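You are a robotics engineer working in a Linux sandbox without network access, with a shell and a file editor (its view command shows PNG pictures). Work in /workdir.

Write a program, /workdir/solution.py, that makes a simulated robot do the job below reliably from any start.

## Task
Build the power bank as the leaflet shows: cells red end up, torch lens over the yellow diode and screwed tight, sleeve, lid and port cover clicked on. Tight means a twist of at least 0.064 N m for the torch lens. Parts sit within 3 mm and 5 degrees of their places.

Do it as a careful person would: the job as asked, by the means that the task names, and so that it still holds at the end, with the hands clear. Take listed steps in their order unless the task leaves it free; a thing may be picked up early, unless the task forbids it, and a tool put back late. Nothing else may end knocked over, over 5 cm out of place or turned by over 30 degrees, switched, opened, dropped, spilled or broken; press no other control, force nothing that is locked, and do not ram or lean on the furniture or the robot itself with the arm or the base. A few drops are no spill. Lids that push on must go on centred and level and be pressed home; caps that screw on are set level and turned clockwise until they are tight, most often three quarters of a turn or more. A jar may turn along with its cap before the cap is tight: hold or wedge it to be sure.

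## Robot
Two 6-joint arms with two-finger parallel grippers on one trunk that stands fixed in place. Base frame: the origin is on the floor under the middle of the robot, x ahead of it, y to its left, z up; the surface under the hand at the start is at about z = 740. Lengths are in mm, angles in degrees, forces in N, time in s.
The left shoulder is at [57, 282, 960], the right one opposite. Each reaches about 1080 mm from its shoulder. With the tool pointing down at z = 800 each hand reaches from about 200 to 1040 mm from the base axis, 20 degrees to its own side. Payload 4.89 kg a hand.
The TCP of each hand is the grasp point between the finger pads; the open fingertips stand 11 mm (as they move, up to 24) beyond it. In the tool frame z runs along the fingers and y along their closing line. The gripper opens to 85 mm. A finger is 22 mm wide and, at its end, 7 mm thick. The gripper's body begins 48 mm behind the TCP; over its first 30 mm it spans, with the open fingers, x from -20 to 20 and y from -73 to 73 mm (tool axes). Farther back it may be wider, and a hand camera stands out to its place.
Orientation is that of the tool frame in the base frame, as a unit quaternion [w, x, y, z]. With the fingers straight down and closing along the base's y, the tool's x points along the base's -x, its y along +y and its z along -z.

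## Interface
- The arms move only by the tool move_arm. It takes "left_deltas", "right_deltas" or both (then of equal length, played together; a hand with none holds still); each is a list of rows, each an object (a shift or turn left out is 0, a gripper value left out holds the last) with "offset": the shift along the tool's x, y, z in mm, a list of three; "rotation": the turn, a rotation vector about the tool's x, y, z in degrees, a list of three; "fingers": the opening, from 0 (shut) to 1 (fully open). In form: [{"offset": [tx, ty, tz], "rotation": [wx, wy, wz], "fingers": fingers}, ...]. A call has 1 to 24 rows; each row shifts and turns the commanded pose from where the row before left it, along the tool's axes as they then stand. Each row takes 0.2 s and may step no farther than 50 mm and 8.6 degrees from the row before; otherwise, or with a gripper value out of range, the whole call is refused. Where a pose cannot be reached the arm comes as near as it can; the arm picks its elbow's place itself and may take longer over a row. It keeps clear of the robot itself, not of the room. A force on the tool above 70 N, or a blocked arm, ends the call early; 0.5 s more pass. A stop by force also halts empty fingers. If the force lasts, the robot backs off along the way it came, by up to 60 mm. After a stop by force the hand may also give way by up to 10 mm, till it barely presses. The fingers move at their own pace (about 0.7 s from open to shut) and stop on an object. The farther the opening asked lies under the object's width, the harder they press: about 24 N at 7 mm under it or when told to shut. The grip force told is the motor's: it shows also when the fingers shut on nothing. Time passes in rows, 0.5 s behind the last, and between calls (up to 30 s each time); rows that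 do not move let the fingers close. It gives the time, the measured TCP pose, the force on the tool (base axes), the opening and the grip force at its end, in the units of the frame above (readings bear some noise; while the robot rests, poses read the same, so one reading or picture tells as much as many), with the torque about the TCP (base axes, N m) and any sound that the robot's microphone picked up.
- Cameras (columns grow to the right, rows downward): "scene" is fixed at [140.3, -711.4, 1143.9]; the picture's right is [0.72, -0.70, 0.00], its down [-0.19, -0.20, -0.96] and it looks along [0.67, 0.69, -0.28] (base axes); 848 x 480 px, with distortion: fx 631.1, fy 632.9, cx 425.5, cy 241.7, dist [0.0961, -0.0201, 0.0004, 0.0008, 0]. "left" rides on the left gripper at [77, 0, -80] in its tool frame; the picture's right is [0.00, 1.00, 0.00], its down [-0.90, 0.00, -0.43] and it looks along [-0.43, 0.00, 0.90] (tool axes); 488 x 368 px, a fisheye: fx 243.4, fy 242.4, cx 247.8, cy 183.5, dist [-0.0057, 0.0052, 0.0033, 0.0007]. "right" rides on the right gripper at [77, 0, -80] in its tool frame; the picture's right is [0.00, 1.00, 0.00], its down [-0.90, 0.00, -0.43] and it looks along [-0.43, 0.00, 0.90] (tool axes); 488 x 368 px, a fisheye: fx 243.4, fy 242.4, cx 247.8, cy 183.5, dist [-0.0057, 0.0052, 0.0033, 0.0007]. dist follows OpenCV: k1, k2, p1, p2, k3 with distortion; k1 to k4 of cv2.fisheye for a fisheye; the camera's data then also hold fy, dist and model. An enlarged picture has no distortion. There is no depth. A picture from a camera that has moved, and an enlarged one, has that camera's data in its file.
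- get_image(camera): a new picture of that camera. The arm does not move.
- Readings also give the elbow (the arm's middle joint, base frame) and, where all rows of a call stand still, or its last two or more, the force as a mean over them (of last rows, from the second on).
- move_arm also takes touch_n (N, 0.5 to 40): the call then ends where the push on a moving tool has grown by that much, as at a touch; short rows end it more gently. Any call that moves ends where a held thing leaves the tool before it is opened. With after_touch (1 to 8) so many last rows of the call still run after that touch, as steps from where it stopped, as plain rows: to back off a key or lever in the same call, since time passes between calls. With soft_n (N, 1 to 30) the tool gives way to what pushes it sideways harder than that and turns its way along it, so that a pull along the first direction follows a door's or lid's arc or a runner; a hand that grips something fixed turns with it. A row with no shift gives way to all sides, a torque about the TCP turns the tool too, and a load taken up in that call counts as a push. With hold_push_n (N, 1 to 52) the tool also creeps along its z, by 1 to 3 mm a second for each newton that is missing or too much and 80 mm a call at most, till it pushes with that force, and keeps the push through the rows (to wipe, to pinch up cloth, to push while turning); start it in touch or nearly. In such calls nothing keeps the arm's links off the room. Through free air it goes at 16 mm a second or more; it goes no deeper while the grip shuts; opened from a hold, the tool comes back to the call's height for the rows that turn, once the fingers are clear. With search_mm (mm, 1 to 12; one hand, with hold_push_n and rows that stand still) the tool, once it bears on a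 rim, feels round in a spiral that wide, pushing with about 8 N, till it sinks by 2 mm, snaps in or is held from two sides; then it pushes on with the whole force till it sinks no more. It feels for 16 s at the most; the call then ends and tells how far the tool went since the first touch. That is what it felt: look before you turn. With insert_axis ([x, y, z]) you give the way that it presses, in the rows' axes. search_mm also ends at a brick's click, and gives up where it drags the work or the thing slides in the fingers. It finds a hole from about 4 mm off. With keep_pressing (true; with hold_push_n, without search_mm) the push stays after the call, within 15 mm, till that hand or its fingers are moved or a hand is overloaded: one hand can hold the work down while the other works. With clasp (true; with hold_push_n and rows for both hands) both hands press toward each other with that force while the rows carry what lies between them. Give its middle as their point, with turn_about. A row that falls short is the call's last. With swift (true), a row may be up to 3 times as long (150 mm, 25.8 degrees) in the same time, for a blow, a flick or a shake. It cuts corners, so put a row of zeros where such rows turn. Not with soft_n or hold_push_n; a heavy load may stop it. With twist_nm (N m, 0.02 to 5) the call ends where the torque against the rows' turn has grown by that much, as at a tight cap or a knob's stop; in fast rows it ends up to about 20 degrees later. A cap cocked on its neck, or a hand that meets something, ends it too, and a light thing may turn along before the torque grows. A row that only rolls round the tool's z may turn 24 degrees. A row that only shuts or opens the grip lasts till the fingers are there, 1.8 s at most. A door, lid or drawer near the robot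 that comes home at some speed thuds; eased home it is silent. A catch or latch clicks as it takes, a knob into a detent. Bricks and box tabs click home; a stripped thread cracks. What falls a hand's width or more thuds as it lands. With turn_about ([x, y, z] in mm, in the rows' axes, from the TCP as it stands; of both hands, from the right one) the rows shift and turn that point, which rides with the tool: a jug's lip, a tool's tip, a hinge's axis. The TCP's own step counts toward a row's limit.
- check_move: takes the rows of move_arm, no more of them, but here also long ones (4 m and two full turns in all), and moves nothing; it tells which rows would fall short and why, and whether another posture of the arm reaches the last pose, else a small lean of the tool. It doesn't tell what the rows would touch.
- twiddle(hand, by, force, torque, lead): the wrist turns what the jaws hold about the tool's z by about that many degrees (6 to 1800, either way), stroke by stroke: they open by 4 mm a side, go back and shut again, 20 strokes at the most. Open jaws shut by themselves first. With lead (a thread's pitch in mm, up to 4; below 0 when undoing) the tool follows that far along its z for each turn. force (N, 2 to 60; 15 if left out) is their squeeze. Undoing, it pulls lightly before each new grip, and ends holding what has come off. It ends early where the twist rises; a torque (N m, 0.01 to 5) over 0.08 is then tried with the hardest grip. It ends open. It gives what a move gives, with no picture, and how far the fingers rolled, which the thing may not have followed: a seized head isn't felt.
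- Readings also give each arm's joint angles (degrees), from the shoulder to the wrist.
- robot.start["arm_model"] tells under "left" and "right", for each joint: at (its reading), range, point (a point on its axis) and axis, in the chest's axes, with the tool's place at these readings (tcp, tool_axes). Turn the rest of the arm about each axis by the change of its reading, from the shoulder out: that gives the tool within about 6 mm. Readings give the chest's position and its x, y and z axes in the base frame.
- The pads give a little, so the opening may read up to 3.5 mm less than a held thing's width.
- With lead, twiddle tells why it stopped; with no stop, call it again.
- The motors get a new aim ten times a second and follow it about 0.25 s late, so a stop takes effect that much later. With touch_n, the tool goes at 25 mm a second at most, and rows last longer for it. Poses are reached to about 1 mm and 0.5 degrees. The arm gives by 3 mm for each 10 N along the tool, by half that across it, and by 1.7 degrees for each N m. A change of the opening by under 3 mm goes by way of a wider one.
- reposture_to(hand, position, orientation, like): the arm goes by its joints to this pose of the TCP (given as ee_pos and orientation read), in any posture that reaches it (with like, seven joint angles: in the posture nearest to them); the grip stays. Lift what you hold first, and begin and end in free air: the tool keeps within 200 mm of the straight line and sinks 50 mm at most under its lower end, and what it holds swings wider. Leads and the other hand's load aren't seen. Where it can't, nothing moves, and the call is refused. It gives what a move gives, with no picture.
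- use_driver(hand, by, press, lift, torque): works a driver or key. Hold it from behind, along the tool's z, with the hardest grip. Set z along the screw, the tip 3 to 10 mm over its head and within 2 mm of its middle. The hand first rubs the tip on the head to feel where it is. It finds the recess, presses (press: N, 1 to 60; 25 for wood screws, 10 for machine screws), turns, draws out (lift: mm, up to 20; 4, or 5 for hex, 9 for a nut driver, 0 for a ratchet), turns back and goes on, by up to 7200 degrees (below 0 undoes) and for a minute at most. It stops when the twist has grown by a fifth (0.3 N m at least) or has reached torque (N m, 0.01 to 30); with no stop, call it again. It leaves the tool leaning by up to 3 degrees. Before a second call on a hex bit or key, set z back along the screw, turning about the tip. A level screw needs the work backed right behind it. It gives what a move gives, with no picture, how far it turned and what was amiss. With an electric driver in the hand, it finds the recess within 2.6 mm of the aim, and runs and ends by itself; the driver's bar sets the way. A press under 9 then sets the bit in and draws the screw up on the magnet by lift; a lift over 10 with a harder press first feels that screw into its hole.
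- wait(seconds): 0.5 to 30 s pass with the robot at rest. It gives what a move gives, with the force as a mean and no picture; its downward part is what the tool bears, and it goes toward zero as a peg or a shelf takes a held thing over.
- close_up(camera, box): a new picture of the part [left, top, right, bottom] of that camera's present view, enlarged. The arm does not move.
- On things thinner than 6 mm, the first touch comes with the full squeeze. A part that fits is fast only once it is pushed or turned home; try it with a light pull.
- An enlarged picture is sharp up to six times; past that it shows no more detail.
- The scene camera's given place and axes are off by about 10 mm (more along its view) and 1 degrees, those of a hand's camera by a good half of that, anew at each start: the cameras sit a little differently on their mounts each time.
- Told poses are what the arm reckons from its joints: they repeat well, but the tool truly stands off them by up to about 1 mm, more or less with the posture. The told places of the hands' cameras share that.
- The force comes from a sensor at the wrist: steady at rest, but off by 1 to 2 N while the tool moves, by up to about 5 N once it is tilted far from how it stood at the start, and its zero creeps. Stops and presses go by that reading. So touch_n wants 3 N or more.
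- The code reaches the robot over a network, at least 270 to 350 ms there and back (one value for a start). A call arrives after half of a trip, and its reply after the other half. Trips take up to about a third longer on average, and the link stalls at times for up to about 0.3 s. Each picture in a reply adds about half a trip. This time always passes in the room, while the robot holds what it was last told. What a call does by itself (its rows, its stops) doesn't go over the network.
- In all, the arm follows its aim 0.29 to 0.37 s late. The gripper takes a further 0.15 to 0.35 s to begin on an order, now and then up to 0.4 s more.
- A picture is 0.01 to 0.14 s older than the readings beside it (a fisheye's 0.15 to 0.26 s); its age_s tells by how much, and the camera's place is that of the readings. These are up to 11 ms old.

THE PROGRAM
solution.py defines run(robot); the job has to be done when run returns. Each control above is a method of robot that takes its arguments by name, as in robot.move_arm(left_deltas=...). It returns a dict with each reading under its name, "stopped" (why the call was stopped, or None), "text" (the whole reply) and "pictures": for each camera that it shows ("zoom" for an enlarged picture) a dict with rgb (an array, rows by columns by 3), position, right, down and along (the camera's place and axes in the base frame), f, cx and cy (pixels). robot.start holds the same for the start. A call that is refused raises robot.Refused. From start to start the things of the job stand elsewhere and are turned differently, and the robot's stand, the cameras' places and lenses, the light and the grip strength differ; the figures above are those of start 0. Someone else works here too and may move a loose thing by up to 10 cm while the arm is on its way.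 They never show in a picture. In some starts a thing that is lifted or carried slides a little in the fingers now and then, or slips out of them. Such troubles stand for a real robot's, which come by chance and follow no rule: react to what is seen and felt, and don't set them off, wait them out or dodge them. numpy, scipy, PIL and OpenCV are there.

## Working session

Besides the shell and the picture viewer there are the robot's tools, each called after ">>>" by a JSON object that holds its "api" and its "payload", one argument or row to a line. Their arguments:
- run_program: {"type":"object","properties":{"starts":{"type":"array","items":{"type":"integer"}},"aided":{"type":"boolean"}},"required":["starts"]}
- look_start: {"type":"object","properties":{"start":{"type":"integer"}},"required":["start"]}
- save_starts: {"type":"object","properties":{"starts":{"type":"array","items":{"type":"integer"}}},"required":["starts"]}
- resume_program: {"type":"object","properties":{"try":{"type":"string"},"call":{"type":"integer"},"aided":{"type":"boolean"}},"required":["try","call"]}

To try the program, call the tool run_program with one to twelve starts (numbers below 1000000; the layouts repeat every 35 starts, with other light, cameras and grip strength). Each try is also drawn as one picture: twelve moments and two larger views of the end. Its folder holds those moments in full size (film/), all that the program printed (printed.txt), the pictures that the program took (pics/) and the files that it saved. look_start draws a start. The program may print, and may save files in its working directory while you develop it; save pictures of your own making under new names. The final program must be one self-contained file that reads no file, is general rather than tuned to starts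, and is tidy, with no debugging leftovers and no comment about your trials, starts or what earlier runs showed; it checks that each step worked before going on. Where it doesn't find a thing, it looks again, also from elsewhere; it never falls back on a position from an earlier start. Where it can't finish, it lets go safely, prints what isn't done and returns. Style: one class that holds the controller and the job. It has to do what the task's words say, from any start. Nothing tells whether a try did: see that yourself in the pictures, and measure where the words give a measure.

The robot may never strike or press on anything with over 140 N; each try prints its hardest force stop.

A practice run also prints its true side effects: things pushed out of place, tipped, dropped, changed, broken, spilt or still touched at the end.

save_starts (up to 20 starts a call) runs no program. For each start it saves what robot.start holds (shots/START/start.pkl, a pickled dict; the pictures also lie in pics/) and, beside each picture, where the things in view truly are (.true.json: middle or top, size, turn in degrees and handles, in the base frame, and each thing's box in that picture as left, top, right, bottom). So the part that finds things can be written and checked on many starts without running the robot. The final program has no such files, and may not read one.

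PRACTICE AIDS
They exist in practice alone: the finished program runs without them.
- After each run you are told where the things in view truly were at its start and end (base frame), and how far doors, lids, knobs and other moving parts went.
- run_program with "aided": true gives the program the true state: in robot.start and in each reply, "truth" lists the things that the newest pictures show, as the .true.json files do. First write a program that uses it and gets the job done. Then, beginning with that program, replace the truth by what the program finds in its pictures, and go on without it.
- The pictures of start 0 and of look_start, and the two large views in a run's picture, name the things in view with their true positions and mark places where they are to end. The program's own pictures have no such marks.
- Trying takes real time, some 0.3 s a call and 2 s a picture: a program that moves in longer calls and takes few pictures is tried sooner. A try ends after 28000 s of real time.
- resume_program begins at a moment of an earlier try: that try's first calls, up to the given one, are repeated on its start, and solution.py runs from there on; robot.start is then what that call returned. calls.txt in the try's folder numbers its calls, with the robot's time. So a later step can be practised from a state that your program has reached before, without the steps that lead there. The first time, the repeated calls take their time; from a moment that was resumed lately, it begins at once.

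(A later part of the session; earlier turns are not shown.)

```bash
cd /workdir; sed -n 1,420p src/f_class.py
```

```text
class PowerBankBuilder:
    """Moves the arms, keeps track of the parts and builds the power bank.

    InterruptedError ends one attempt at a step; RuntimeError ends the job.
    """

    def __init__(self, robot):
        self.robot, self.reading = robot, robot.start
        self.arms = [self.make_arm(name, side) for name, side in (("right", -1), ("left", 1))]
        self.bench = rigid(z=TABLE_HEIGHT + MAT.thickness)
        self.fixtures = NOTHING
        self.parts, self.failed_grips = [], []
        self.sounds, self.sounds_settled, self.seats = [], 0, {}
        self.jig = self.stack = self.stack_view = self.last_seen = None
        self.steps_done = self.pushes = 0

    def make_arm(self, name, side):
        picture = self.reading["pictures"][name]
        arm = Record(name=name, side=side, mount=np.eye(4), load=None, tare=np.zeros(3), lens=picture,
                     base=np.add(self.reading["chest position"], self.reading["arm_model"][name]["point"][0]))
        arm.aim = self.tool_pose(arm)
        arm.camera = inv(arm.aim) @ frame(picture["position"], np.array([picture[k] for k in ("right", "down", "along")]).T)
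        arm.home = rigid(*(arm.base + (400, -20 * side, 60))) @ FINGERS_DOWN
        return arm

    # Readings and motion

    def call(self, control, **arguments):
        try:
            self.reading = getattr(self.robot, control)(**arguments)
        except self.robot.Refused as refusal:
            raise InterruptedError(f"{control} was refused ({refusal})") from refusal
        self.listen(self.reading)

    def listen(self, reply):
        """Notes the sounds of catches: a snap as one takes, a pop as one lets go."""
        self.sounds += re.findall("snap|pop", str(reply.get("heard", "")))

    def latched(self, since):
        return self.sounds[since:][-1:] == ["snap"]

    def tool_pose(self, arm):
        w, x, y, z = self.reading[f"{arm.name}_orientation"]
        return frame(self.reading[f"{arm.name}_ee_pos"], Rotation.from_quat([x, y, z, w]).as_matrix())

    def opening(self, arm):
        return self.reading[f"{arm.name}_grip_width"]

    def force(self, arm):
        return self.reading[f"{arm.name}_wrist_force"] - arm.tare

    def twist(self, arm):
        return self.reading[f"{arm.name}_ft_torque"][2]

    def move(self, arm, route, step=45.0, rest=1, **options):
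        """Follows a route and rests at its end; tells whether nothing stopped the hand."""
        rows, reached = rows_through(arm.aim, route, step)
        rows += [{"offset": [0, 0, 0]}] * rest
        track = np.array([arm.aim, *reached])
        for first in range(0, len(rows), 24):
            self.call("move_arm", **{f"{arm.name}_deltas": rows[first:first + 24]}, **options)
            stopped = self.reading["stopped"] or any("out of reach" in key for key in self.reading)
            if stopped:
                break
        actual = self.tool_pose(arm)
        if not stopped:
            arm.aim = track[-1]
            if options or rest < 3 and abs(self.force(arm)[2]) < 3:
                error = np.r_[0.3 * (inv(arm.aim) @ actual)[:3, 3], 0.2 * turn_between(arm.aim, actual)]
                arm.aim = arm.aim @ nudge(error)
        elif "as was asked" in self.reading["text"]:
            row = np.argmin(norm((track[1:, :3, 3] + track[:-1, :3, 3]) / 2 - actual[:3, 3], axis=1))
            way = unit(track[row + 1, :3, 3] - track[row, :3, 3])
            arm.aim = shifted(track[row + 1], way * (way @ (actual[:3, 3] - track[row + 1, :3, 3])))
        else:
            arm.aim = actual
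        self.check_load(arm)
        return not stopped

    def grip(self, arm, opening):
        self.call("move_arm", **{f"{arm.name}_deltas": [{"fingers": min(opening / 85, 1.0)}]})

    def zero_force(self, arm, route=()):
        """Comes to rest in free air and counts forces from there."""
        self.move(arm, route, step=15, rest=3)
        arm.tare = arm.tare + self.force(arm)

    def check_load(self, arm):
        part = arm.load
        if part and self.opening(arm) < part.width - 3:
            part.pose, arm.load = shifted(part.pose, (self.tool_pose(arm)[:3, 3] - part.pose[:3, 3]) / 2), None
            self.lose(part, "left the fingers")

    def solids_of_parts(self, without=None):
        held = [arm.load for arm in self.arms] + [without]
        return np.vstack([NOTHING] + [posed(part.pose, part.kind.solids) for part in self.parts
                                      if not any(part is other for other in held)])

    def things(self, without=None):
        """The solids of what stands on the bench."""
        return np.vstack([self.fixtures, self.solids_of_parts(without)])

    def obstacles(self, without=None):
        return np.vstack([posed(self.bench, FLOOR), self.things(without)])

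    def moving_solids(self, arm, opening=None):
        openings = [self.opening(arm), opening or self.opening(arm)]
        hand = hand_solids(max(openings), min(openings))
        return np.vstack([hand, posed(arm.load.hold, arm.load.kind.solids)]) if arm.load else hand

    def aloft(self, arm, pose, moving):
        """The pose, raised until the moving solids are clear of everything.

        A load stays low, so that it cannot fall far, as long as the places of all parts are known.
        """
        obstacles = self.obstacles()
        height = (CARRY if arm.load and not any(map(self.missing, GRIPS)) else CRUISE).height
        pose = shifted(pose, UP * max(0, self.bench[2, 3] + height - lowest(posed(pose, moving))))
        for _ in range(80):
            if clearance(posed(within_reach(arm, pose), moving), obstacles) > 12:
                break
            pose = shifted(pose, 4 * UP)
        return within_reach(arm, pose)

    def travel(self, arm, pose, opening=None):
        """Rises, sets the fingers and goes over everything to a pose, or to the nearest free one above it."""
        for other in self.arms:
            if other is not arm and pose is not arm.home and norm(other.aim[:3, 3] - other.home[:3, 3]) > 30:
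                self.travel(other, other.home)
        moving, step = self.moving_solids(arm, opening), (CARRY if arm.load else CRUISE).step
        way_up = column(arm, arm.aim, self.aloft(arm, arm.aim, moving)[2, 3] - arm.aim[2, 3])[-2::-1]
        fingers = [opening] if opening and abs(opening - self.opening(arm)) > 2 else []
        first, *middle, last = between(arm, way_up[-1], self.aloft(arm, pose, moving), step - 5)
        middle = [shifted(passed, -100 * UP) if arm.load else passed for passed in middle]
        crossing = [self.aloft(arm, passed, moving) for passed in (first, *middle, last)]
        order = np.arange(len(crossing))
        heights = np.array([passed[2, 3] for passed in crossing])
        rises = (heights - 15 * np.maximum(abs(order[:, None] - order) - 1, 0)).max(1) - heights
        ramps = [within_reach(arm, shifted(passed, rise * UP)) for passed, rise in zip(crossing, rises)]
        if not self.move(arm, way_up + fingers + ramps + crossing[-1:], step):
            raise InterruptedError(f"the {arm.name} arm was stopped on its way")

    def lower(self, arm, pose, step=5.0, touch=5.0, near=2.0):
        """Feels its way down to a pose; tells whether it came that near before it bore on something."""
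        for _ in range(8):
            if self.move(arm, column(arm, pose, max(arm.aim[2, 3] - pose[2, 3], 0)), step, rest=0, touch_n=touch):
                return True
            touched = self.tool_pose(arm)[2, 3]
            if touched < pose[2, 3] + near:
                return True
            self.move(arm, [shifted(arm.aim, -2.5 * UP)], rest=2)
            if touched - self.tool_pose(arm)[2, 3] < 1.2:
                break
        self.ease(arm, 2)
        return False

    def ease(self, arm, pull=0.0):
        """Takes the push off the tool, or pulls it up by some millimetres."""
        self.move(arm, [shifted(arm.aim, UP * (self.tool_pose(arm)[2, 3] - arm.aim[2, 3] + pull))], step=2, rest=3)

    # Looking

    def look(self, arm, point, radius):
        """A close-up of the room within a radius of a point."""
        tool, lens = self.tool_pose(arm), arm.lens
        ray = carried(inv(tool @ arm.camera), point)
        middle = (lens["cx"], lens["cy"]) + lens["f"] * np.arccos(unit(ray)[2]) * unit(ray[:2])
        size, half = np.array(lens["rgb"].shape[1::-1]), max(lens["f"] * np.arctan(radius / norm(ray)), 32)
        middle = np.clip(middle, half / 2, size - half / 2)
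        box = np.r_[np.maximum(middle - half, 0), np.minimum(middle + half, size)]
        reply = self.robot.close_up(camera=arm.name, box=[int(edge) for edge in box])
        self.listen(reply)
        view = make_view(reply["pictures"]["zoom"], arm.mount, posed(tool, np.vstack([finger_solids(self.opening(arm)), PALM])))
        view.arm, view.tool = arm, tool
        return view

    def visit(self, arm, point, distance, radius, turn=0.0, tilt=-5.0, ahead=20.0):
        """Brings the camera to that distance from a point, which it sees that far ahead of the tool's axis."""
        axes = rigid(yaw=heading(point - arm.base) + turn) @ FINGERS_DOWN @ rigid(pitch=tilt)
        sight = distance * rigid(pitch=-ahead)[:3, 2]
        self.travel(arm, shifted(axes, point - carried(axes, arm.camera[:3, 3] + sight)), 85)
        return self.look(arm, point, radius)

    def nearest_arm(self, point):
        return min(self.arms, key=lambda arm: norm(point - arm.base))

    def ground(self, point):
        x, y, _ = carried(inv(self.bench), point)
        on_mat = MAT.xs[0] < x < MAT.xs[1] and MAT.ys[0] < y < MAT.ys[1]
        return self.bench[2, 3] - (0 if on_mat else MAT.thickness)

    def settle(self, view, kind, model, pose, others):
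        """Fits a loose part; one that is about level on the table, the mat or its strips is put there exactly."""
        small = not kind.period or size_of(kind) < 30
        lean, spin = 0.1 if small else 5, 1 if kind.period else 0.001
        pose = fit_model([view], model, pose, [10, 10, 1, 0.1, 0.1, 10 * spin], others, reaches=(5, 4)).pose
        fit = fit_model([view], model, pose, [10, 10, 2 if small else 6, lean, lean, 10 * spin], others)
        top, ground = carried(fit.pose, kind.height * UP), self.ground(fit.pose[:3, 3])
        level = min([ground, ground + 8] if kind.height < 3 else [ground], key=lambda z: abs(z - fit.pose[2, 3]))
        if abs(level - fit.pose[2, 3]) > (12 if small else 5) or slant(fit.pose[:3, 2]) > 7:
            return fit
        sight = view.camera[:3, 3] - top
        x, y, _ = top + sight * (level + kind.height - top[2]) / sight[2]
        resting = fit_model([view], model, rigid(x, y, level, heading(fit.pose[:3, 0])),
                            [3, 3, 0.1 if small else 0.5, 0.05, 0.05, 3 * spin], others, reaches=(1.5, 1, 0.7))
        return resting if resting.score > fit.score - (0.2 if small else 0.1) else fit

    def detect(self, view, kind, guess, radius, others, count=3):
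        """Loose parts of a kind that a picture shows near the guess, the surest first."""
        fits = [self.settle(view, kind, model, pose, others) for model in kind.looks
                for pose in propose(view, model, guess, radius, np.arange(0, kind.period or 1, 4), count)]
        return sorted((fit for fit in fits if fit.score > GOOD_SCORE), key=merit, reverse=True)

    def measure(self, view, kind, guess, spread, others, radius=6, least=0.4, needed=GOOD_SCORE):
        """The pose of a part that is known to be near the guess, or None if the picture does not show it there."""
        spread = np.multiply(spread, [1, 1, 1, 1, 1, 1 if kind.period else 0.001])
        fits = [fit_model([view], model, pose, spread, others, least=least) for model in kind.looks
                for pose in [guess, *propose(view, model, guess, radius, (-4, 0, 4) if kind.period else (0,), 1)]]
        near = [fit for fit in fits if (abs((inv(guess) @ fit.pose)[:2, 3]) < 5 * spread[:2]).all()]
        best = max(near, key=merit, default=None)
        return best.pose if best and best.score > needed else None

    def find_jig(self):
        arm, kind = self.arms[0], KINDS["jig"]
        for x, y in itertools.product((880, 760, 1000), (-40, 130, -210)):
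            guess = rigid(x, y, self.bench[2, 3])
            view = self.visit(arm, guess[:3, 3], 380, 200)
            for fit in self.detect(view, kind, guess, 160, NOTHING):
                self.jig = Record(kind=kind, pose=fit.pose, fitted=True)
                self.parts.append(self.jig)
                return
        raise RuntimeError("the jig was not found")

    def calibrate(self, arm):
        """Finds how the camera really sits on the hand from several views of the jig."""
        jig, model = self.jig, self.jig.kind.looks[0]
        sides = ((0, 0, 25), (45, 15, 38), (80, -12, 15), (20, -25, 5), (-45, 15, 38), (-80, -12, 15), (-20, -25, 5))
        views = [self.visit(arm, jig.pose[:3, 3], 210, 90, *side) for side in sides]
        sightings = []
        for view in views:
            sight = unit(jig.pose[:3, 3] - view.camera[:3, 3])
            for depth in (0, 8, -8):
                pose = self.measure(view, jig.kind, shifted(jig.pose, depth * sight), [10, 10, 10, 2, 2, 3], NOTHING, 30)
                if pose is not None:
                    sightings.append((view, pose))
                    break
        if len(sightings) < 4:
            raise RuntimeError(f"the {arm.name} camera does not see the jig")
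        corners = np.array([(x, y, 0) for x in (-65, 65) for y in (-33, 33)])
        start = rigid(*jig.pose[:2, 3], self.bench[2, 3], heading(jig.pose[:3, 0]))

        def mismatch(change):
            true = carried(start @ nudge(change[:6]), corners)
            gaps = [carried(view.camera @ nudge(change[6:]) @ inv(view.camera) @ pose, corners) - true for view, pose in sightings]
            return np.r_[np.ravel(gaps), change / (20, 20, 0.3, 0.01, 0.01, 5, 8, 8, 8, 1, 1, 1)]

        change = least_squares(mismatch, np.zeros(12)).x
        for view in views:
            view.camera = view.camera @ nudge(change[6:])
        fit = fit_model(views, model, start @ nudge(change[:6]), [5, 5, 0.3, 0.05, 0.05, 2], NOTHING,
                        [5, 5, 5, 1, 1, 1], reaches=(3, 2, 1.5, 1, 1, 0.7, 0.7, 0.7))
        if fit.score < GOOD_SCORE:
            raise RuntimeError(f"the {arm.name} camera could not be calibrated")
        arm.mount = arm.mount @ nudge(change[6:]) @ fit.mount
        self.bench = rigid(*fit.pose[:2, 3], self.bench[2, 3], heading(fit.pose[:3, 0]) % 180 - 90)
        self.stack = jig.pose = self.bench @ rigid(yaw=-90)
        self.fixtures = posed(self.bench, np.vstack([STANDS, FURNITURE]))

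    # Finding the parts

    def missing(self, name):
        return sum(step.name == name for step in STEPS) - sum(part.kind.name == name for part in self.parts)

    def loose(self, kind):
        return [part for part in self.parts if part.kind is kind and not part.fitted]

    def forget(self, part):
        self.parts = [other for other in self.parts if other is not part]

    def add_sightings(self, views):
        """Takes up those of the missing parts that the views show, the large ones first."""
        for kind in sorted((KINDS[name] for name in GRIPS if self.missing(name)), key=size_of, reverse=True):
            others = self.obstacles()
            fits = [fit for view in views
                    for fit in self.detect(view, kind, view.middle, 160, others, 14 if kind.name == "cell" else 3)]
            for fit in sorted(fits, key=merit, reverse=True):
                taken = np.vstack([posed(self.bench, np.vstack([FLOOR, FURNITURE])), self.solids_of_parts()])
                if self.missing(kind.name) and clearance(posed(fit.pose, kind.solids), taken) > -0.8 * min(kind.height, 6):
                    self.parts.append(Record(kind=kind, pose=fit.pose, model=None, fitted=False))

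    def overlook(self, x, y, turn):
        """A wide view of the bench around a point."""
        middle = self.bench @ rigid(x, y)
        view = self.visit(self.nearest_arm(middle[:3, 3]), middle[:3, 3], 330, 165, turn)
        view.middle = middle
        return view

    def survey(self):
        for spots in SURVEYS:
            if any(self.missing(name) for name in GRIPS):
                self.add_sightings([self.overlook(*spot) for spot in spots])

    def levelled(self, kind, pose):
        """The pose at rest on the ground, if a part is that near to it. Round parts get their x turned down."""
        if not kind.period and 30 < slant(pose[:3, 2]) < 170:
            pose = pose @ rigid(yaw=heading(-pose[2, :3]))
        turn = max(UPRIGHT + ON_END + ON_SIDE + UPSIDE_DOWN, key=lambda turn: turn[2, :3] @ pose[2, :3])
        middle, tilt = middle_of(kind, pose), np.radians(slant(turn[2, :3], pose[2, :3]))
        level = rigid(*middle[:2], self.ground(middle), heading((pose @ inv(turn))[:3, 0])) @ resting(kind, turn)
        return level if np.hypot(norm(middle_of(kind, level) - middle), size_of(kind) * tilt) < 3 else pose

    def likeliest(self, part, fits, count, play):
        """The best fits that differ from each other and in which a part rests on something, within that play."""
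        kind, chosen = part.kind, []
        others = np.vstack([posed(self.bench, STANDS), self.solids_of_parts(part)])
        for fit in sorted(fits, key=lambda fit: -fit.merit):
            solids, middle = posed(fit.pose, kind.solids), middle_of(kind, fit.pose)
            gap = clearance(solids, others)
            floor, furniture = (clearance(solids, posed(self.bench, fixed)) for fixed in (FLOOR, FURNITURE))
            rests = gap > -7 and floor > -play and furniture > -25 and min(gap, floor, furniture) < play
            new = all(norm(middle - middle_of(kind, other.pose)) > 6 or slant(fit.pose[:3, 2], other.pose[:3, 2]) > 15
                      for other in chosen)
            if len(chosen) < count and rests and new:
                chosen.append(fit)
        return chosen

    def examine(self, views, part):
        """How a part, lying any way up near where it was thought to be, best fits several pictures at once."""
        kind, others, middle = part.kind, self.things(part), middle_of(part.kind, part.pose)
        ground = rigid(*middle[:2], max(self.ground(middle), lowest(posed(part.pose, kind.solids)) - 12))
        starts = self.likeliest(part, [fit for view in views for fit in glimpses(view, kind, [ground], 25, others)], 16, 20)
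        fits = [fit_freely(views, kind, start.model, start.pose, others, (8, 6, 4, 3, 2, 1.5, 1, 1)) for start in starts]
        fits += [fit_freely(views, kind, model, pose, others, (4, 3, 2, 1.5, 1, 1))
                 for model in kind.models for pose in (part.pose, part.pose @ rigid(yaw=180))]
        fit = next(iter(self.likeliest(part, fits, 1, 6)), None)
        if fit and not kind.period and 80 < slant(fit.pose[:3, 2]) < 100:
            fit.score = score_if_rocking(views, fit, others)
        return fit

    def inspect(self, arm, part):
        """Looks from several sides how a part lies; tells whether it is about where it was thought to be."""
        middle, radius = middle_of(part.kind, part.pose), max(size_of(part.kind) + 30, 60)
        sides = ((-100, 0, 10), (-50, -5, 20), (0, -5, 20), (50, -5, 20), (100, 0, 10))
        fit = self.examine([self.visit(arm, middle, 220, radius, *side) for side in sides], part)
        if not fit or fit.score < FAIR_SCORE:
            return False
        part.pose, part.model = self.levelled(part.kind, fit.pose), fit.model
        return True

    def search(self, kind, spots):
        """Looks over spots of the bench for a missing part, and closely at whatever resembles it."""
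        part, inspected = Record(kind=kind, fitted=False), []
        for spot in spots:
            view = self.overlook(*spot)
            fits = glimpses(view, kind, [shifted(view.middle, height * UP) for height in (0, 25, 70)], 160, self.things())
            for fit in self.likeliest(part, fits, 2, 20):
                part.pose, middle = fit.pose, middle_of(kind, fit.pose)
                if fit.score > FAINT_SCORE and all(norm(middle - other) > 15 for other in inspected):
                    inspected.append(middle)
                    if self.inspect(self.nearest_arm(middle), part):
                        self.parts.append(part)
                        return

    def retrieve(self, kind):
        """Looks for a part that was just lost; when no other one is left, all over the bench."""
        if self.last_seen is not None and self.missing(kind.name):
            x, y, _ = carried(inv(self.bench), self.last_seen)
            self.search(kind, [(x, y, turn) for turn in (0, 60, -60)])
        self.last_seen = None
        if not self.loose(kind):
            self.search(kind, SEARCH + FAR_SEARCH)
        if not self.loose(kind):
            raise RuntimeError(f"the {kind.name} was not found")

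    # Planning

    def easiest(self, arm, tools, solids, obstacles, like, rise, spare):
        """The cost and the pose of that tool pose to which the arm comes down most easily.

        Its last way, so high, has to be straight, with that much stretch to spare.
        """
        ranked, best = [], (np.inf, None)
        for tool in downward(tools):
            joints = posture(arm, tool)
            slack = min(joints.slack, posture(arm, shifted(tool, rise * UP)).slack)
            if slack >= spare and abs(joints.roll) < 168 and joints.height > -60:
                rolling = abs(joints.roll) + (0 if like is None else abs(joints.roll - posture(arm, like).roll))
                failures = sum(norm(tool[:3, 3] - failed[:3, 3]) < 10 and abs(tool[:3, 1] @ failed[:3, 1]) > 0.94
                               for failed in self.failed_grips)
                ranked.append((rolling / 60 + max(15 - slack, 0) / 5 + norm(tool[:3, 3] - arm.base) / 100 + 8 * failures, tool))
        for cost, tool in sorted(ranked, key=lambda entry: entry[0]):
            if cost < best[0]:
                way = np.vstack([posed(pose, solids) for pose in column(arm, tool, 75)])
                gap = clearance(way, obstacles, 8)
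                cost += 3 * max(3 - gap, 0) + (8 - gap) / 3 if gap > 0.2 else np.inf
                best = (cost, tool) if cost < best[0] else best
        return best

    def way_to_pick(self, arm, part, grasp, poses, like=None, spare=2):
        obstacles = np.vstack([posed(self.bench, FLOOR), posed(rigid(z=6 * grasp.scrapes), self.things(part))])
        return self.easiest(arm, poses @ grasp.tool, hand_solids(grasp.opening, grasp.width), obstacles, like, 20, spare)

    def way_to_place(self, arm, part, grasp, places, fitting, spare=2):
        rise = 5 + fitting * max(step.lead for step in STEPS if step.name == part.kind.name)
        fingers = NOTHING if fitting else posed(rigid(z=-3.5), finger_solids(grasp.width + 14, grasp.width))
        return self.easiest(arm, placing_tools(places, grasp.hold), np.vstack([HAND_BODY, fingers]),
                            self.obstacles(part), arm.aim, rise, spare)

    def plan(self, part, places, fitting):
        """The handiest arm and grasp to bring a part to one of the places, or None."""
        best, poses = Record(cost=np.inf), same_poses(part.kind, part.pose)
        if not part.kind.period and 30 < slant(part.pose[:3, 2]) < 150:
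            poses = [part.pose @ rigid(yaw=yaw) for yaw in ((0, 180) if slant(part.pose[:3, 2]) < 60 else (0,))]
        suitable = [grasp for grasp in grasps(part, fitting) if len(placing_tools(places, grasp.hold))]
        for grasp, arm in itertools.product(suitable, self.arms):
            cost = grasp.cost + 2 * (not self.stack_view or self.stack_view.arm is not arm)
            if (cost + 12 < best.cost and self.way_to_pick(arm, part, grasp, poses, None, 4)[1] is not None
                    and clearance(hand_solids(grasp.width + 2, grasp.width + 2), posed(grasp.hold, part.kind.solids)) > 0):
                place_cost, place = self.way_to_place(arm, part, grasp, places, fitting, 6)
                if cost + place_cost + 6 < best.cost:
```

```bash
cd /workdir; sed -n 420,830p src/f_class.py
```

```text
                if cost + place_cost + 6 < best.cost:
                    pick_cost, pick = self.way_to_pick(arm, part, grasp, poses, place, 4)
                    if cost + place_cost + pick_cost < best.cost:
                        best = Record(cost=cost + place_cost + pick_cost, part=part, arm=arm, grasp=grasp, pick=pick, place=place)
        return best if best.cost < np.inf else None

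    def places_aside(self, kind):
        """Lists of places on the table with room for the fingers; those in which the part ends nearer to upright first."""
        others = np.vstack([posed(part.pose, part.kind.solids) for part in self.parts])
        spots = [self.bench @ rigid(x, y, -MAT.thickness) for x, y in PUT_DOWN_SPOTS]
        spots = [spot for spot in spots if clearance(posed(spot, post(2 * size_of(kind) + 30, 0, 80)), others) > 0]
        ways = [UPRIGHT, LEANING if kind.height < 20 else [], ON_RIDGE if kind.name == "port cover" else ON_END, ON_SIDE + UPSIDE_DOWN]
        return [np.array([spot @ rigid(yaw=yaw) @ resting(kind, turn) for turn in turns for spot in spots[:3] for yaw in range(0, 360, 30)])
                for turns in ways if turns and spots]

    def ways_out(self, part):
        """Level shifts that bring a part, without meeting anything, to where the fingers have room; the shortest first."""
        kind, others, middle = part.kind, self.things(part), middle_of(part.kind, part.pose)
        length, width = 2 * kind.solids[:, 12:14].max(0)
        for distance, skew, angle in itertools.product(range(25, 110, 12), (0, 12, -12), range(0, 360, 90)):
            shift = distance * rigid(yaw=heading(part.pose[:3, 0]) + angle + skew)[:3, 0]
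            way = np.vstack([posed(rigid(*share * shift[:2], 2) @ part.pose, kind.solids) for share in np.linspace(0.1, 1, 10)])
            end = rigid(*(middle + shift)[:2], self.ground(middle), heading(part.pose[:3, 0]))
            room = max(clearance(posed(end, slab(30, width + 28, 0, 40, x * length)), others) for x in (-0.35, 0, 0.35))
            if self.ground(middle + shift) <= self.ground(middle) and clearance(way, others) > -2 and room > 1:
                yield shift

    def plan_pushing(self, part, place):
        """How the shut fingers can push a flat part by its edge into its place, if that is near, or else into the open."""
        kind, middle = part.kind, middle_of(part.kind, part.pose)
        if not kind.period or kind.height > 30 or abs(part.pose[2, 2]) < 0.8:
            return None
        home = (middle_of(kind, place) - middle) * (1, 1, 0)
        shifts, climb = ([home], 4 * UP) if norm(home) < 25 else (self.ways_out(part), 0 * UP)
        for shift in shifts:
            ahead, stroke = unit(shift), shift + 8 * unit(shift)
            obstacles = np.vstack([posed(rigid(*-share * stroke - climb), self.things(part)) for share in np.linspace(0, 1, 5)])
            depth = min(kind.solids[:, 12:14].max(0) / (abs(ahead @ part.pose[:3, :2]) + 1e-6))
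            for aside, arm in itertools.product((0, 5, -5, 10, -10), self.arms):
                rim = aside * np.cross(UP, ahead) - depth * ahead
                rim = middle + rim - UP * (rim @ part.pose[:3, 2] / part.pose[2, 2] + kind.height / 2 + 2.5)
                spot = rim - 15 * ahead + UP * max(self.ground(middle) - rim[2], 0)
                tools = [rigid(*spot, heading(ahead) + yaw) @ FINGERS_DOWN @ rigid(pitch=tilt)
                         @ rigid(11 * np.sign(tilt), z=-finger_length(0)) for yaw in (90, -90) for tilt in (0, 8, -8, 16, -16, 24, -24)]
                tools = [tool for tool in tools if posture(arm, shifted(tool, stroke)).slack > 3]
                _, tool = self.easiest(arm, np.reshape(tools, (-1, 4, 4)), hand_solids(0), obstacles, None, 20, 3)
                if tool is not None:
                    return Record(part=part, arm=arm, tool=tool, shift=shift, stroke=stroke)
        return None

    # Handling

    def glance(self, arm, part):
        """Tells whether one picture shows the part where it was thought to be, and corrects its pose."""
        kind = part.kind
        view = self.look(arm, middle_of(kind, part.pose), size_of(kind) + 18)
        if part.model:
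            fit = fit_model([view], part.model, part.pose, [0.5] * 6, self.things(part), reaches=(2, 1.5, 1, 1))
            pose = self.levelled(kind, fit.pose) if fit.score > FAIR_SCORE else None
        else:
            pose = next((fit.pose for fit in self.detect(view, kind, part.pose, 12, self.obstacles(part), 2)), None)
        if pose is not None:
            part.pose = pose
        return pose is not None

    def pick(self, plan):
        """Looks at the part once more and takes it."""
        arm, part, grasp = plan.arm, plan.part, plan.grasp
        self.travel(arm, plan.pick, grasp.opening)
        in_sight = self.glance(arm, part)
        if not in_sight and not self.inspect(arm, part):
            self.lose(part, "was not where it had been seen")
        part.pose = nearest(same_poses(part.kind, part.pose), plan.pick @ inv(grasp.tool))
        _, tool = self.way_to_pick(arm, part, grasp, [part.pose])
        if tool is None:
            raise InterruptedError(f"the {part.kind.name} needs another grasp")
        if not in_sight:
            self.travel(arm, tool, grasp.opening)
        self.failed_grips.append(tool)
        if not self.lower(arm, tool):
            self.lose(part, "could not be reached")
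        if grasp.scrapes:
            self.lower(arm, shifted(tool, -5 * UP), 1, 3, near=10)
        self.grip(arm, 0)
        if abs(self.opening(arm) - grasp.width) > 3:
            self.let_go(arm, max(grasp.opening, self.opening(arm) + 8))
            self.lose(part, "was not caught")
        self.failed_grips.pop()
        arm.load, part.hold, part.width, part.model = part, grasp.hold, grasp.width, None

    def lose(self, part, reason):
        self.forget(part)
        self.last_seen = part.pose[:3, 3]
        raise InterruptedError(f"the {part.kind.name} {reason}")

    def let_go(self, arm, opening):
        if arm.load:
            arm.load.pose, arm.load = self.tool_pose(arm) @ arm.load.hold, None
        self.move(arm, [opening, *column(arm, arm.aim, 30)[:1]], step=10, rest=0)

    def measure_hold(self, arm):
        """Looks how the part lies in the fingers; tells whether it could be seen."""
        part, tool = arm.load, self.tool_pose(arm)
        guess, others = tool @ part.hold, self.obstacles()
        view = self.look(arm, carried(guess, part.kind.height / 2 * UP), size_of(part.kind) + 12)
        spread = [3, 0.5, 1, 0.5, 3, 1] if size_of(part.kind) > 30 else [3, 0.5, 0.3, 0.3, 0.3, 1]
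        pose = self.measure(view, part.kind, guess, spread, others, 10, 0.2, FAIR_SCORE)
        if pose is not None:
            part.hold = inv(tool) @ pose
        return pose is not None

    def put_aside(self, arm):
        """Puts the held part on a free place of the table, as near to upright as the hand can turn it."""
        part = arm.load
        tools = (self.way_to_place(arm, part, part, places, False)[1] for places in self.places_aside(part.kind))
        tool = next((tool for tool in tools if tool is not None), None)
        if tool is None:
            raise RuntimeError(f"there is no room to put the {part.kind.name} down")
        place = tool @ part.hold
        self.travel(arm, tool)
        self.lower(arm, shifted(tool, 10 * UP))
        self.lower(arm, shifted(tool, -8 * UP), 1.5, 3, near=30)
        self.let_go(arm, part.width + 14)
        part.pose = place
        if slant(place[:3, 2]) > 1 and not self.inspect(arm, part):
            self.lose(part, "did not stay where it was put")

    def push(self, plan):
        """Pushes a part along; the fingers climb by small steps over a rim that is in their way."""
        arm, part, ahead = plan.arm, plan.part, unit(plan.shift)
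        self.pushes += 1
        self.travel(arm, plan.tool, 1)
        if self.lower(arm, shifted(plan.tool, 3 * UP)):
            self.lower(arm, shifted(plan.tool, -2 * UP), 1, 3, near=10)
            end = shifted(arm.aim, plan.stroke)
            for _ in range(10):
                if self.move(arm, [end], step=3, touch_n=8):
                    break
                end = shifted(end, 0.7 * UP)
                self.move(arm, [shifted(arm.aim, (end[2, 3] - arm.aim[2, 3]) * UP - 3 * ahead)])
            self.move(arm, [shifted(arm.aim, 4 * (UP - ahead))])
            part.pose = shifted(part.pose, plan.shift)
        if not self.inspect(arm, part):
            self.lose(part, "did not go where it was pushed")

    def sight_stack(self, step, plan):
        """Measures the part that the next one goes on, with the hand turned as it will be for fitting it."""
        arm, kind, view = plan.arm, step.on, self.stack_view
        guess = self.stack @ rigid(z=LEVELS[kind.name])
        top = carried(guess, kind.height * UP)
        fresh = view and view.arm is arm and norm(turn_between(view.tool, plan.place)) < 45
        for turn in (None, 40, -40):
            if turn:
                view = self.visit(arm, top, 190, 85, turn)
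            elif not fresh:
                self.travel(arm, shifted(plan.place, 60 * UP), 85)
                view = self.stack_view = self.look(arm, top, 85)
            pose = self.measure(view, kind, guess, [2, 2, 0.7, 0.3, 0.3, 1], grown(self.obstacles(), -1), 4)
            if pose is not None:
                self.stack = rigid(*pose[:2, 3], self.bench[2, 3], heading(pose[:3, 0]))
                return
        self.stack_view, self.last_seen = None, top
        raise InterruptedError(f"the {kind.name} was not seen in its place")

    def insert(self, arm, step, place):
        """Slides the held part into its place, feeling around where it catches."""
        part = arm.load
        if not self.measure_hold(arm):
            raise InterruptedError(f"the {step.name} was not seen in the fingers")
        _, tool = self.way_to_place(arm, part, part, [place], True)
        if tool is None:
            raise InterruptedError(f"the {step.name} lies badly in the fingers")
        tips = lowest(posed(tool, finger_solids(self.opening(arm))))
        tool = shifted(tool, UP * max(place[2, 3] + step.ledge - tips, 0))
        entry = shifted(tool, UP * (step.lead + 3))
        self.zero_force(arm, column(arm, entry, max(arm.aim[2, 3] - entry[2, 3], 0)))
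        beyond = 0 if step.falls else 3
        play = 2 + (THREAD_LENGTH if step.screws else 3 if step.clicks else 0)
        for x, y in FEELING:
            if self.lower(arm, shifted(tool, (x, y, -beyond)), 3 if step.lead > 20 else 2, 3, beyond + play):
                return
        raise InterruptedError(f"the {step.name} did not go in")

    def click_home(self, arm, step, since):
        """Presses until the catch takes, giving way sideways; tells whether it bears a light pull, or was heard to take."""
        for _ in range(20):
            force = self.force(arm)
            if self.latched(since) and force[2] > 2 or force[2] > step.clicks:
                break
            self.move(arm, [shifted(arm.aim, (0.1 * force[0], 0.1 * force[1], -1.5))], rest=3)
        if not step.pull:
            return self.latched(since)
        self.ease(arm)
        resting = arm.aim
        self.ease(arm, step.pull)
        holds = self.force(arm)[2] < -3
        self.move(arm, [resting], step=2, rest=2)
        return holds

    def screw_on(self, arm):
        """Runs the lens down its thread and tells whether it came to the measured twist.

        The grip stays light, since a hard one can lever the sleeve out of its catch.
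        """
        part, since = arm.load, len(self.sounds)
        part.pose, arm.load = self.tool_pose(arm) @ part.hold, None
        self.grip(arm, part.width + 8)
        for _ in range(5):
            self.call("twiddle", hand=arm.name, by=500, torque=0.04, lead=THREAD_PITCH, force=8)
            if self.reading["stopped"]:
                break
        arm.aim = self.tool_pose(arm)
        if "pop" in self.sounds[since:]:
            return False
        self.move(arm, [arm.aim @ rigid(yaw=min(posture(arm, arm.aim).roll + 60, 0))], rest=6)
        slack = self.twist(arm)
        self.grip(arm, part.width - 5.5)
        before = 0.0
        for _ in range(30):
            self.move(arm, [arm.aim @ rigid(yaw=3)], rest=5)
            twist = self.twist(arm) - slack
            if min(before, twist) > LENS_TORQUE or twist > 1.4 * LENS_TORQUE:
                return True
            before = twist
        return False

    def reseat(self, step):
        """Grips a clicked part as it was gripped before and presses it home; tells whether it holds."""
        arm, tool, width = self.seats[step.name]
        self.travel(arm, tool, width + 16)
        if not self.lower(arm, tool):
            return False
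        self.zero_force(arm)
        since = len(self.sounds)
        self.grip(arm, 0)
        holds = self.click_home(arm, step, since) or not step.pull
        self.let_go(arm, width + 12)
        return holds

    def secure(self):
        """Goes over the clicked parts for as long as a catch is heard to let go."""
        for _ in range(5):
            since = len(self.sounds)
            if "pop" not in self.sounds[self.sounds_settled:]:
                return
            self.stack_view = None
            if all(self.reseat(step) for step in STEPS[:self.steps_done] if step.clicks):
                self.sounds_settled = since
        raise RuntimeError("the case does not stay shut")

    def confirm(self, arm, part, place):
        """Looks whether the part sits in its place."""
        kind, top = part.kind, carried(self.stack, (place[2, 3] - self.stack[2, 3] + part.kind.height) * UP)
        self.travel(arm, shifted(arm.aim, 35 * UP), 85)
        view = self.stack_view = self.look(arm, top, 85)
        for turn in (40, -40, None):
            pose = self.measure(view, kind, place, [2, 2, 2, 2, 2, 2] if kind.period else [2, 2, 0.5, 0.1, 0.1, 1], grown(self.obstacles(part), -1))
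            if pose is not None and sits(kind, pose, place):
                part.pose = pose
                return
            if turn:
                view = self.visit(arm, top, 190, 85, turn)
        self.lose(part, "was not seen to sit right")

    # The job

    def fasten(self, arm, step, since):
        """Clicks or screws the held part on where its step says so, and lets go of it.

        A part whose catch has not been heard at all stays in the hand, to be set in anew.
        """
        width, fast = arm.load.width, True
        if step.clicks:
            fast = self.click_home(arm, step, since)
            self.seats[step.name] = arm, self.tool_pose(arm), width
        if step.screws:
            fast = self.screw_on(arm)
        if fast or step.screws or self.sounds[since:]:
            self.let_go(arm, width + 12)
        if not fast:
            raise InterruptedError(f"the {step.name} is not fast yet")

    def fit(self, step, plan):
        arm, part = plan.arm, plan.part
        self.sight_stack(step, plan)
        self.pick(plan)
        place = nearest(same_poses(part.kind, self.stack @ step.offset), plan.place @ part.hold)
        self.travel(arm, place @ inv(part.hold))
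        since, self.stack_view = len(self.sounds), None
        self.insert(arm, step, place)
        self.fasten(arm, step, since)
        part.pose = place
        self.confirm(arm, part, place)
        part.fitted = True

    def adopt(self, step, part, places):
        """Finishes a step whose part has turned out to be in its place already."""
        self.stack_view = None
        if step.clicks or step.screws:
            plan = self.plan(part, places, True)
            if not plan:
                raise RuntimeError(f"the {step.name} cannot be gripped in its place")
            since = len(self.sounds)
            self.pick(plan)
            self.fasten(plan.arm, step, since)
        part.fitted = True

    def plan_aside(self, parts):
        plans = (self.plan(part, places, False) for places in self.places_aside(parts[0].kind) for part in parts)
        return next(filter(None, plans), None)

    def rearrange(self, parts, place):
        """Brings one of the parts to where it can be taken better, or else takes a neighbour away."""
        plan = self.plan_aside(parts)
        pushing = not plan and self.pushes < 4 and next(filter(None, (self.plan_pushing(part, place) for part in parts)), None)
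        if pushing:
            self.push(pushing)
            return
        around = sorted((clearance(posed(part.pose, part.kind.solids), posed(other.pose, other.kind.solids), 90), number)
                        for part in parts for number, other in enumerate(self.parts)
                        if not other.fitted and other.kind is not part.kind)
        for gap, number in around:
            if not plan and gap < 90:
                plan = self.plan_aside([self.parts[number]])
        if not plan:
            raise RuntimeError(f"the {parts[0].kind.name} cannot be gripped where it lies")
        self.pick(plan)
        self.put_aside(plan.arm)

    def attempt(self, step):
        """Fits the step's part, or else makes it easier to fit; tells whether the step is done."""
        kind = KINDS[step.name]
        places = same_poses(kind, self.stack @ step.offset)
        loose = sorted(self.loose(kind), key=lambda part: norm(part.pose[:3, 3] - self.stack[:3, 3]))
        on_stack = [part for part in loose if clearance(posed(part.pose, kind.solids), posed(self.stack, OVER_THE_JIG)) < 0]
        for part in on_stack:
            if sits(kind, part.pose, places[0], 5 if step.clicks or step.screws else 2.7):
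                self.adopt(step, part, places)
                return True
        handy = [part for part in loose if not on_stack and (kind.period or slant(part.pose[:3, 2]) < 8)]
        plan = next(filter(None, (self.plan(part, places, True) for part in handy)), None)
        if plan:
            self.fit(step, plan)
            return True
        self.rearrange(on_stack or loose, places[0])
        return False

    def empty_hands(self):
        for arm in self.arms:
            if arm.load:
                self.put_aside(arm)

    def carry_out(self, step):
        self.failed_grips, self.pushes = [], 0
        for _ in range(ATTEMPTS):
            try:
                self.empty_hands()
                self.secure()
                self.retrieve(KINDS[step.name])
                if self.attempt(step):
                    return
            except InterruptedError as trouble:
                print(f"Trying again: {trouble}.")
        raise RuntimeError(f"the {step.name} could not be fitted")

    def prepare(self):
        for arm in self.arms:
            self.travel(arm, arm.home)
        self.find_jig()
        for arm in self.arms:
            self.calibrate(arm)
        self.survey()

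    def withdraw(self):
        """Puts down what the hands hold and takes them clear of the bench."""
        for _ in range(3):
            try:
                self.empty_hands()
                for arm in self.arms:
                    self.travel(arm, arm.home)
                return
            except (RuntimeError, InterruptedError) as trouble:
                print(f"While withdrawing: {trouble}.")

    def build(self):
        try:
            if self.stack is None:
                self.prepare()
            for step in STEPS[self.steps_done:]:
                self.carry_out(step)
                self.steps_done += 1
            self.secure()
            print("The power bank is built.")
        except (RuntimeError, InterruptedError) as trouble:
            left = [step.name for step in STEPS[self.steps_done:]] or ["the last check of the catches"]
            print(f"Stopped: {trouble}. Not done: {', '.join(left)}.")
        self.withdraw()


def run(robot):
    PowerBankBuilder(robot).build()
```

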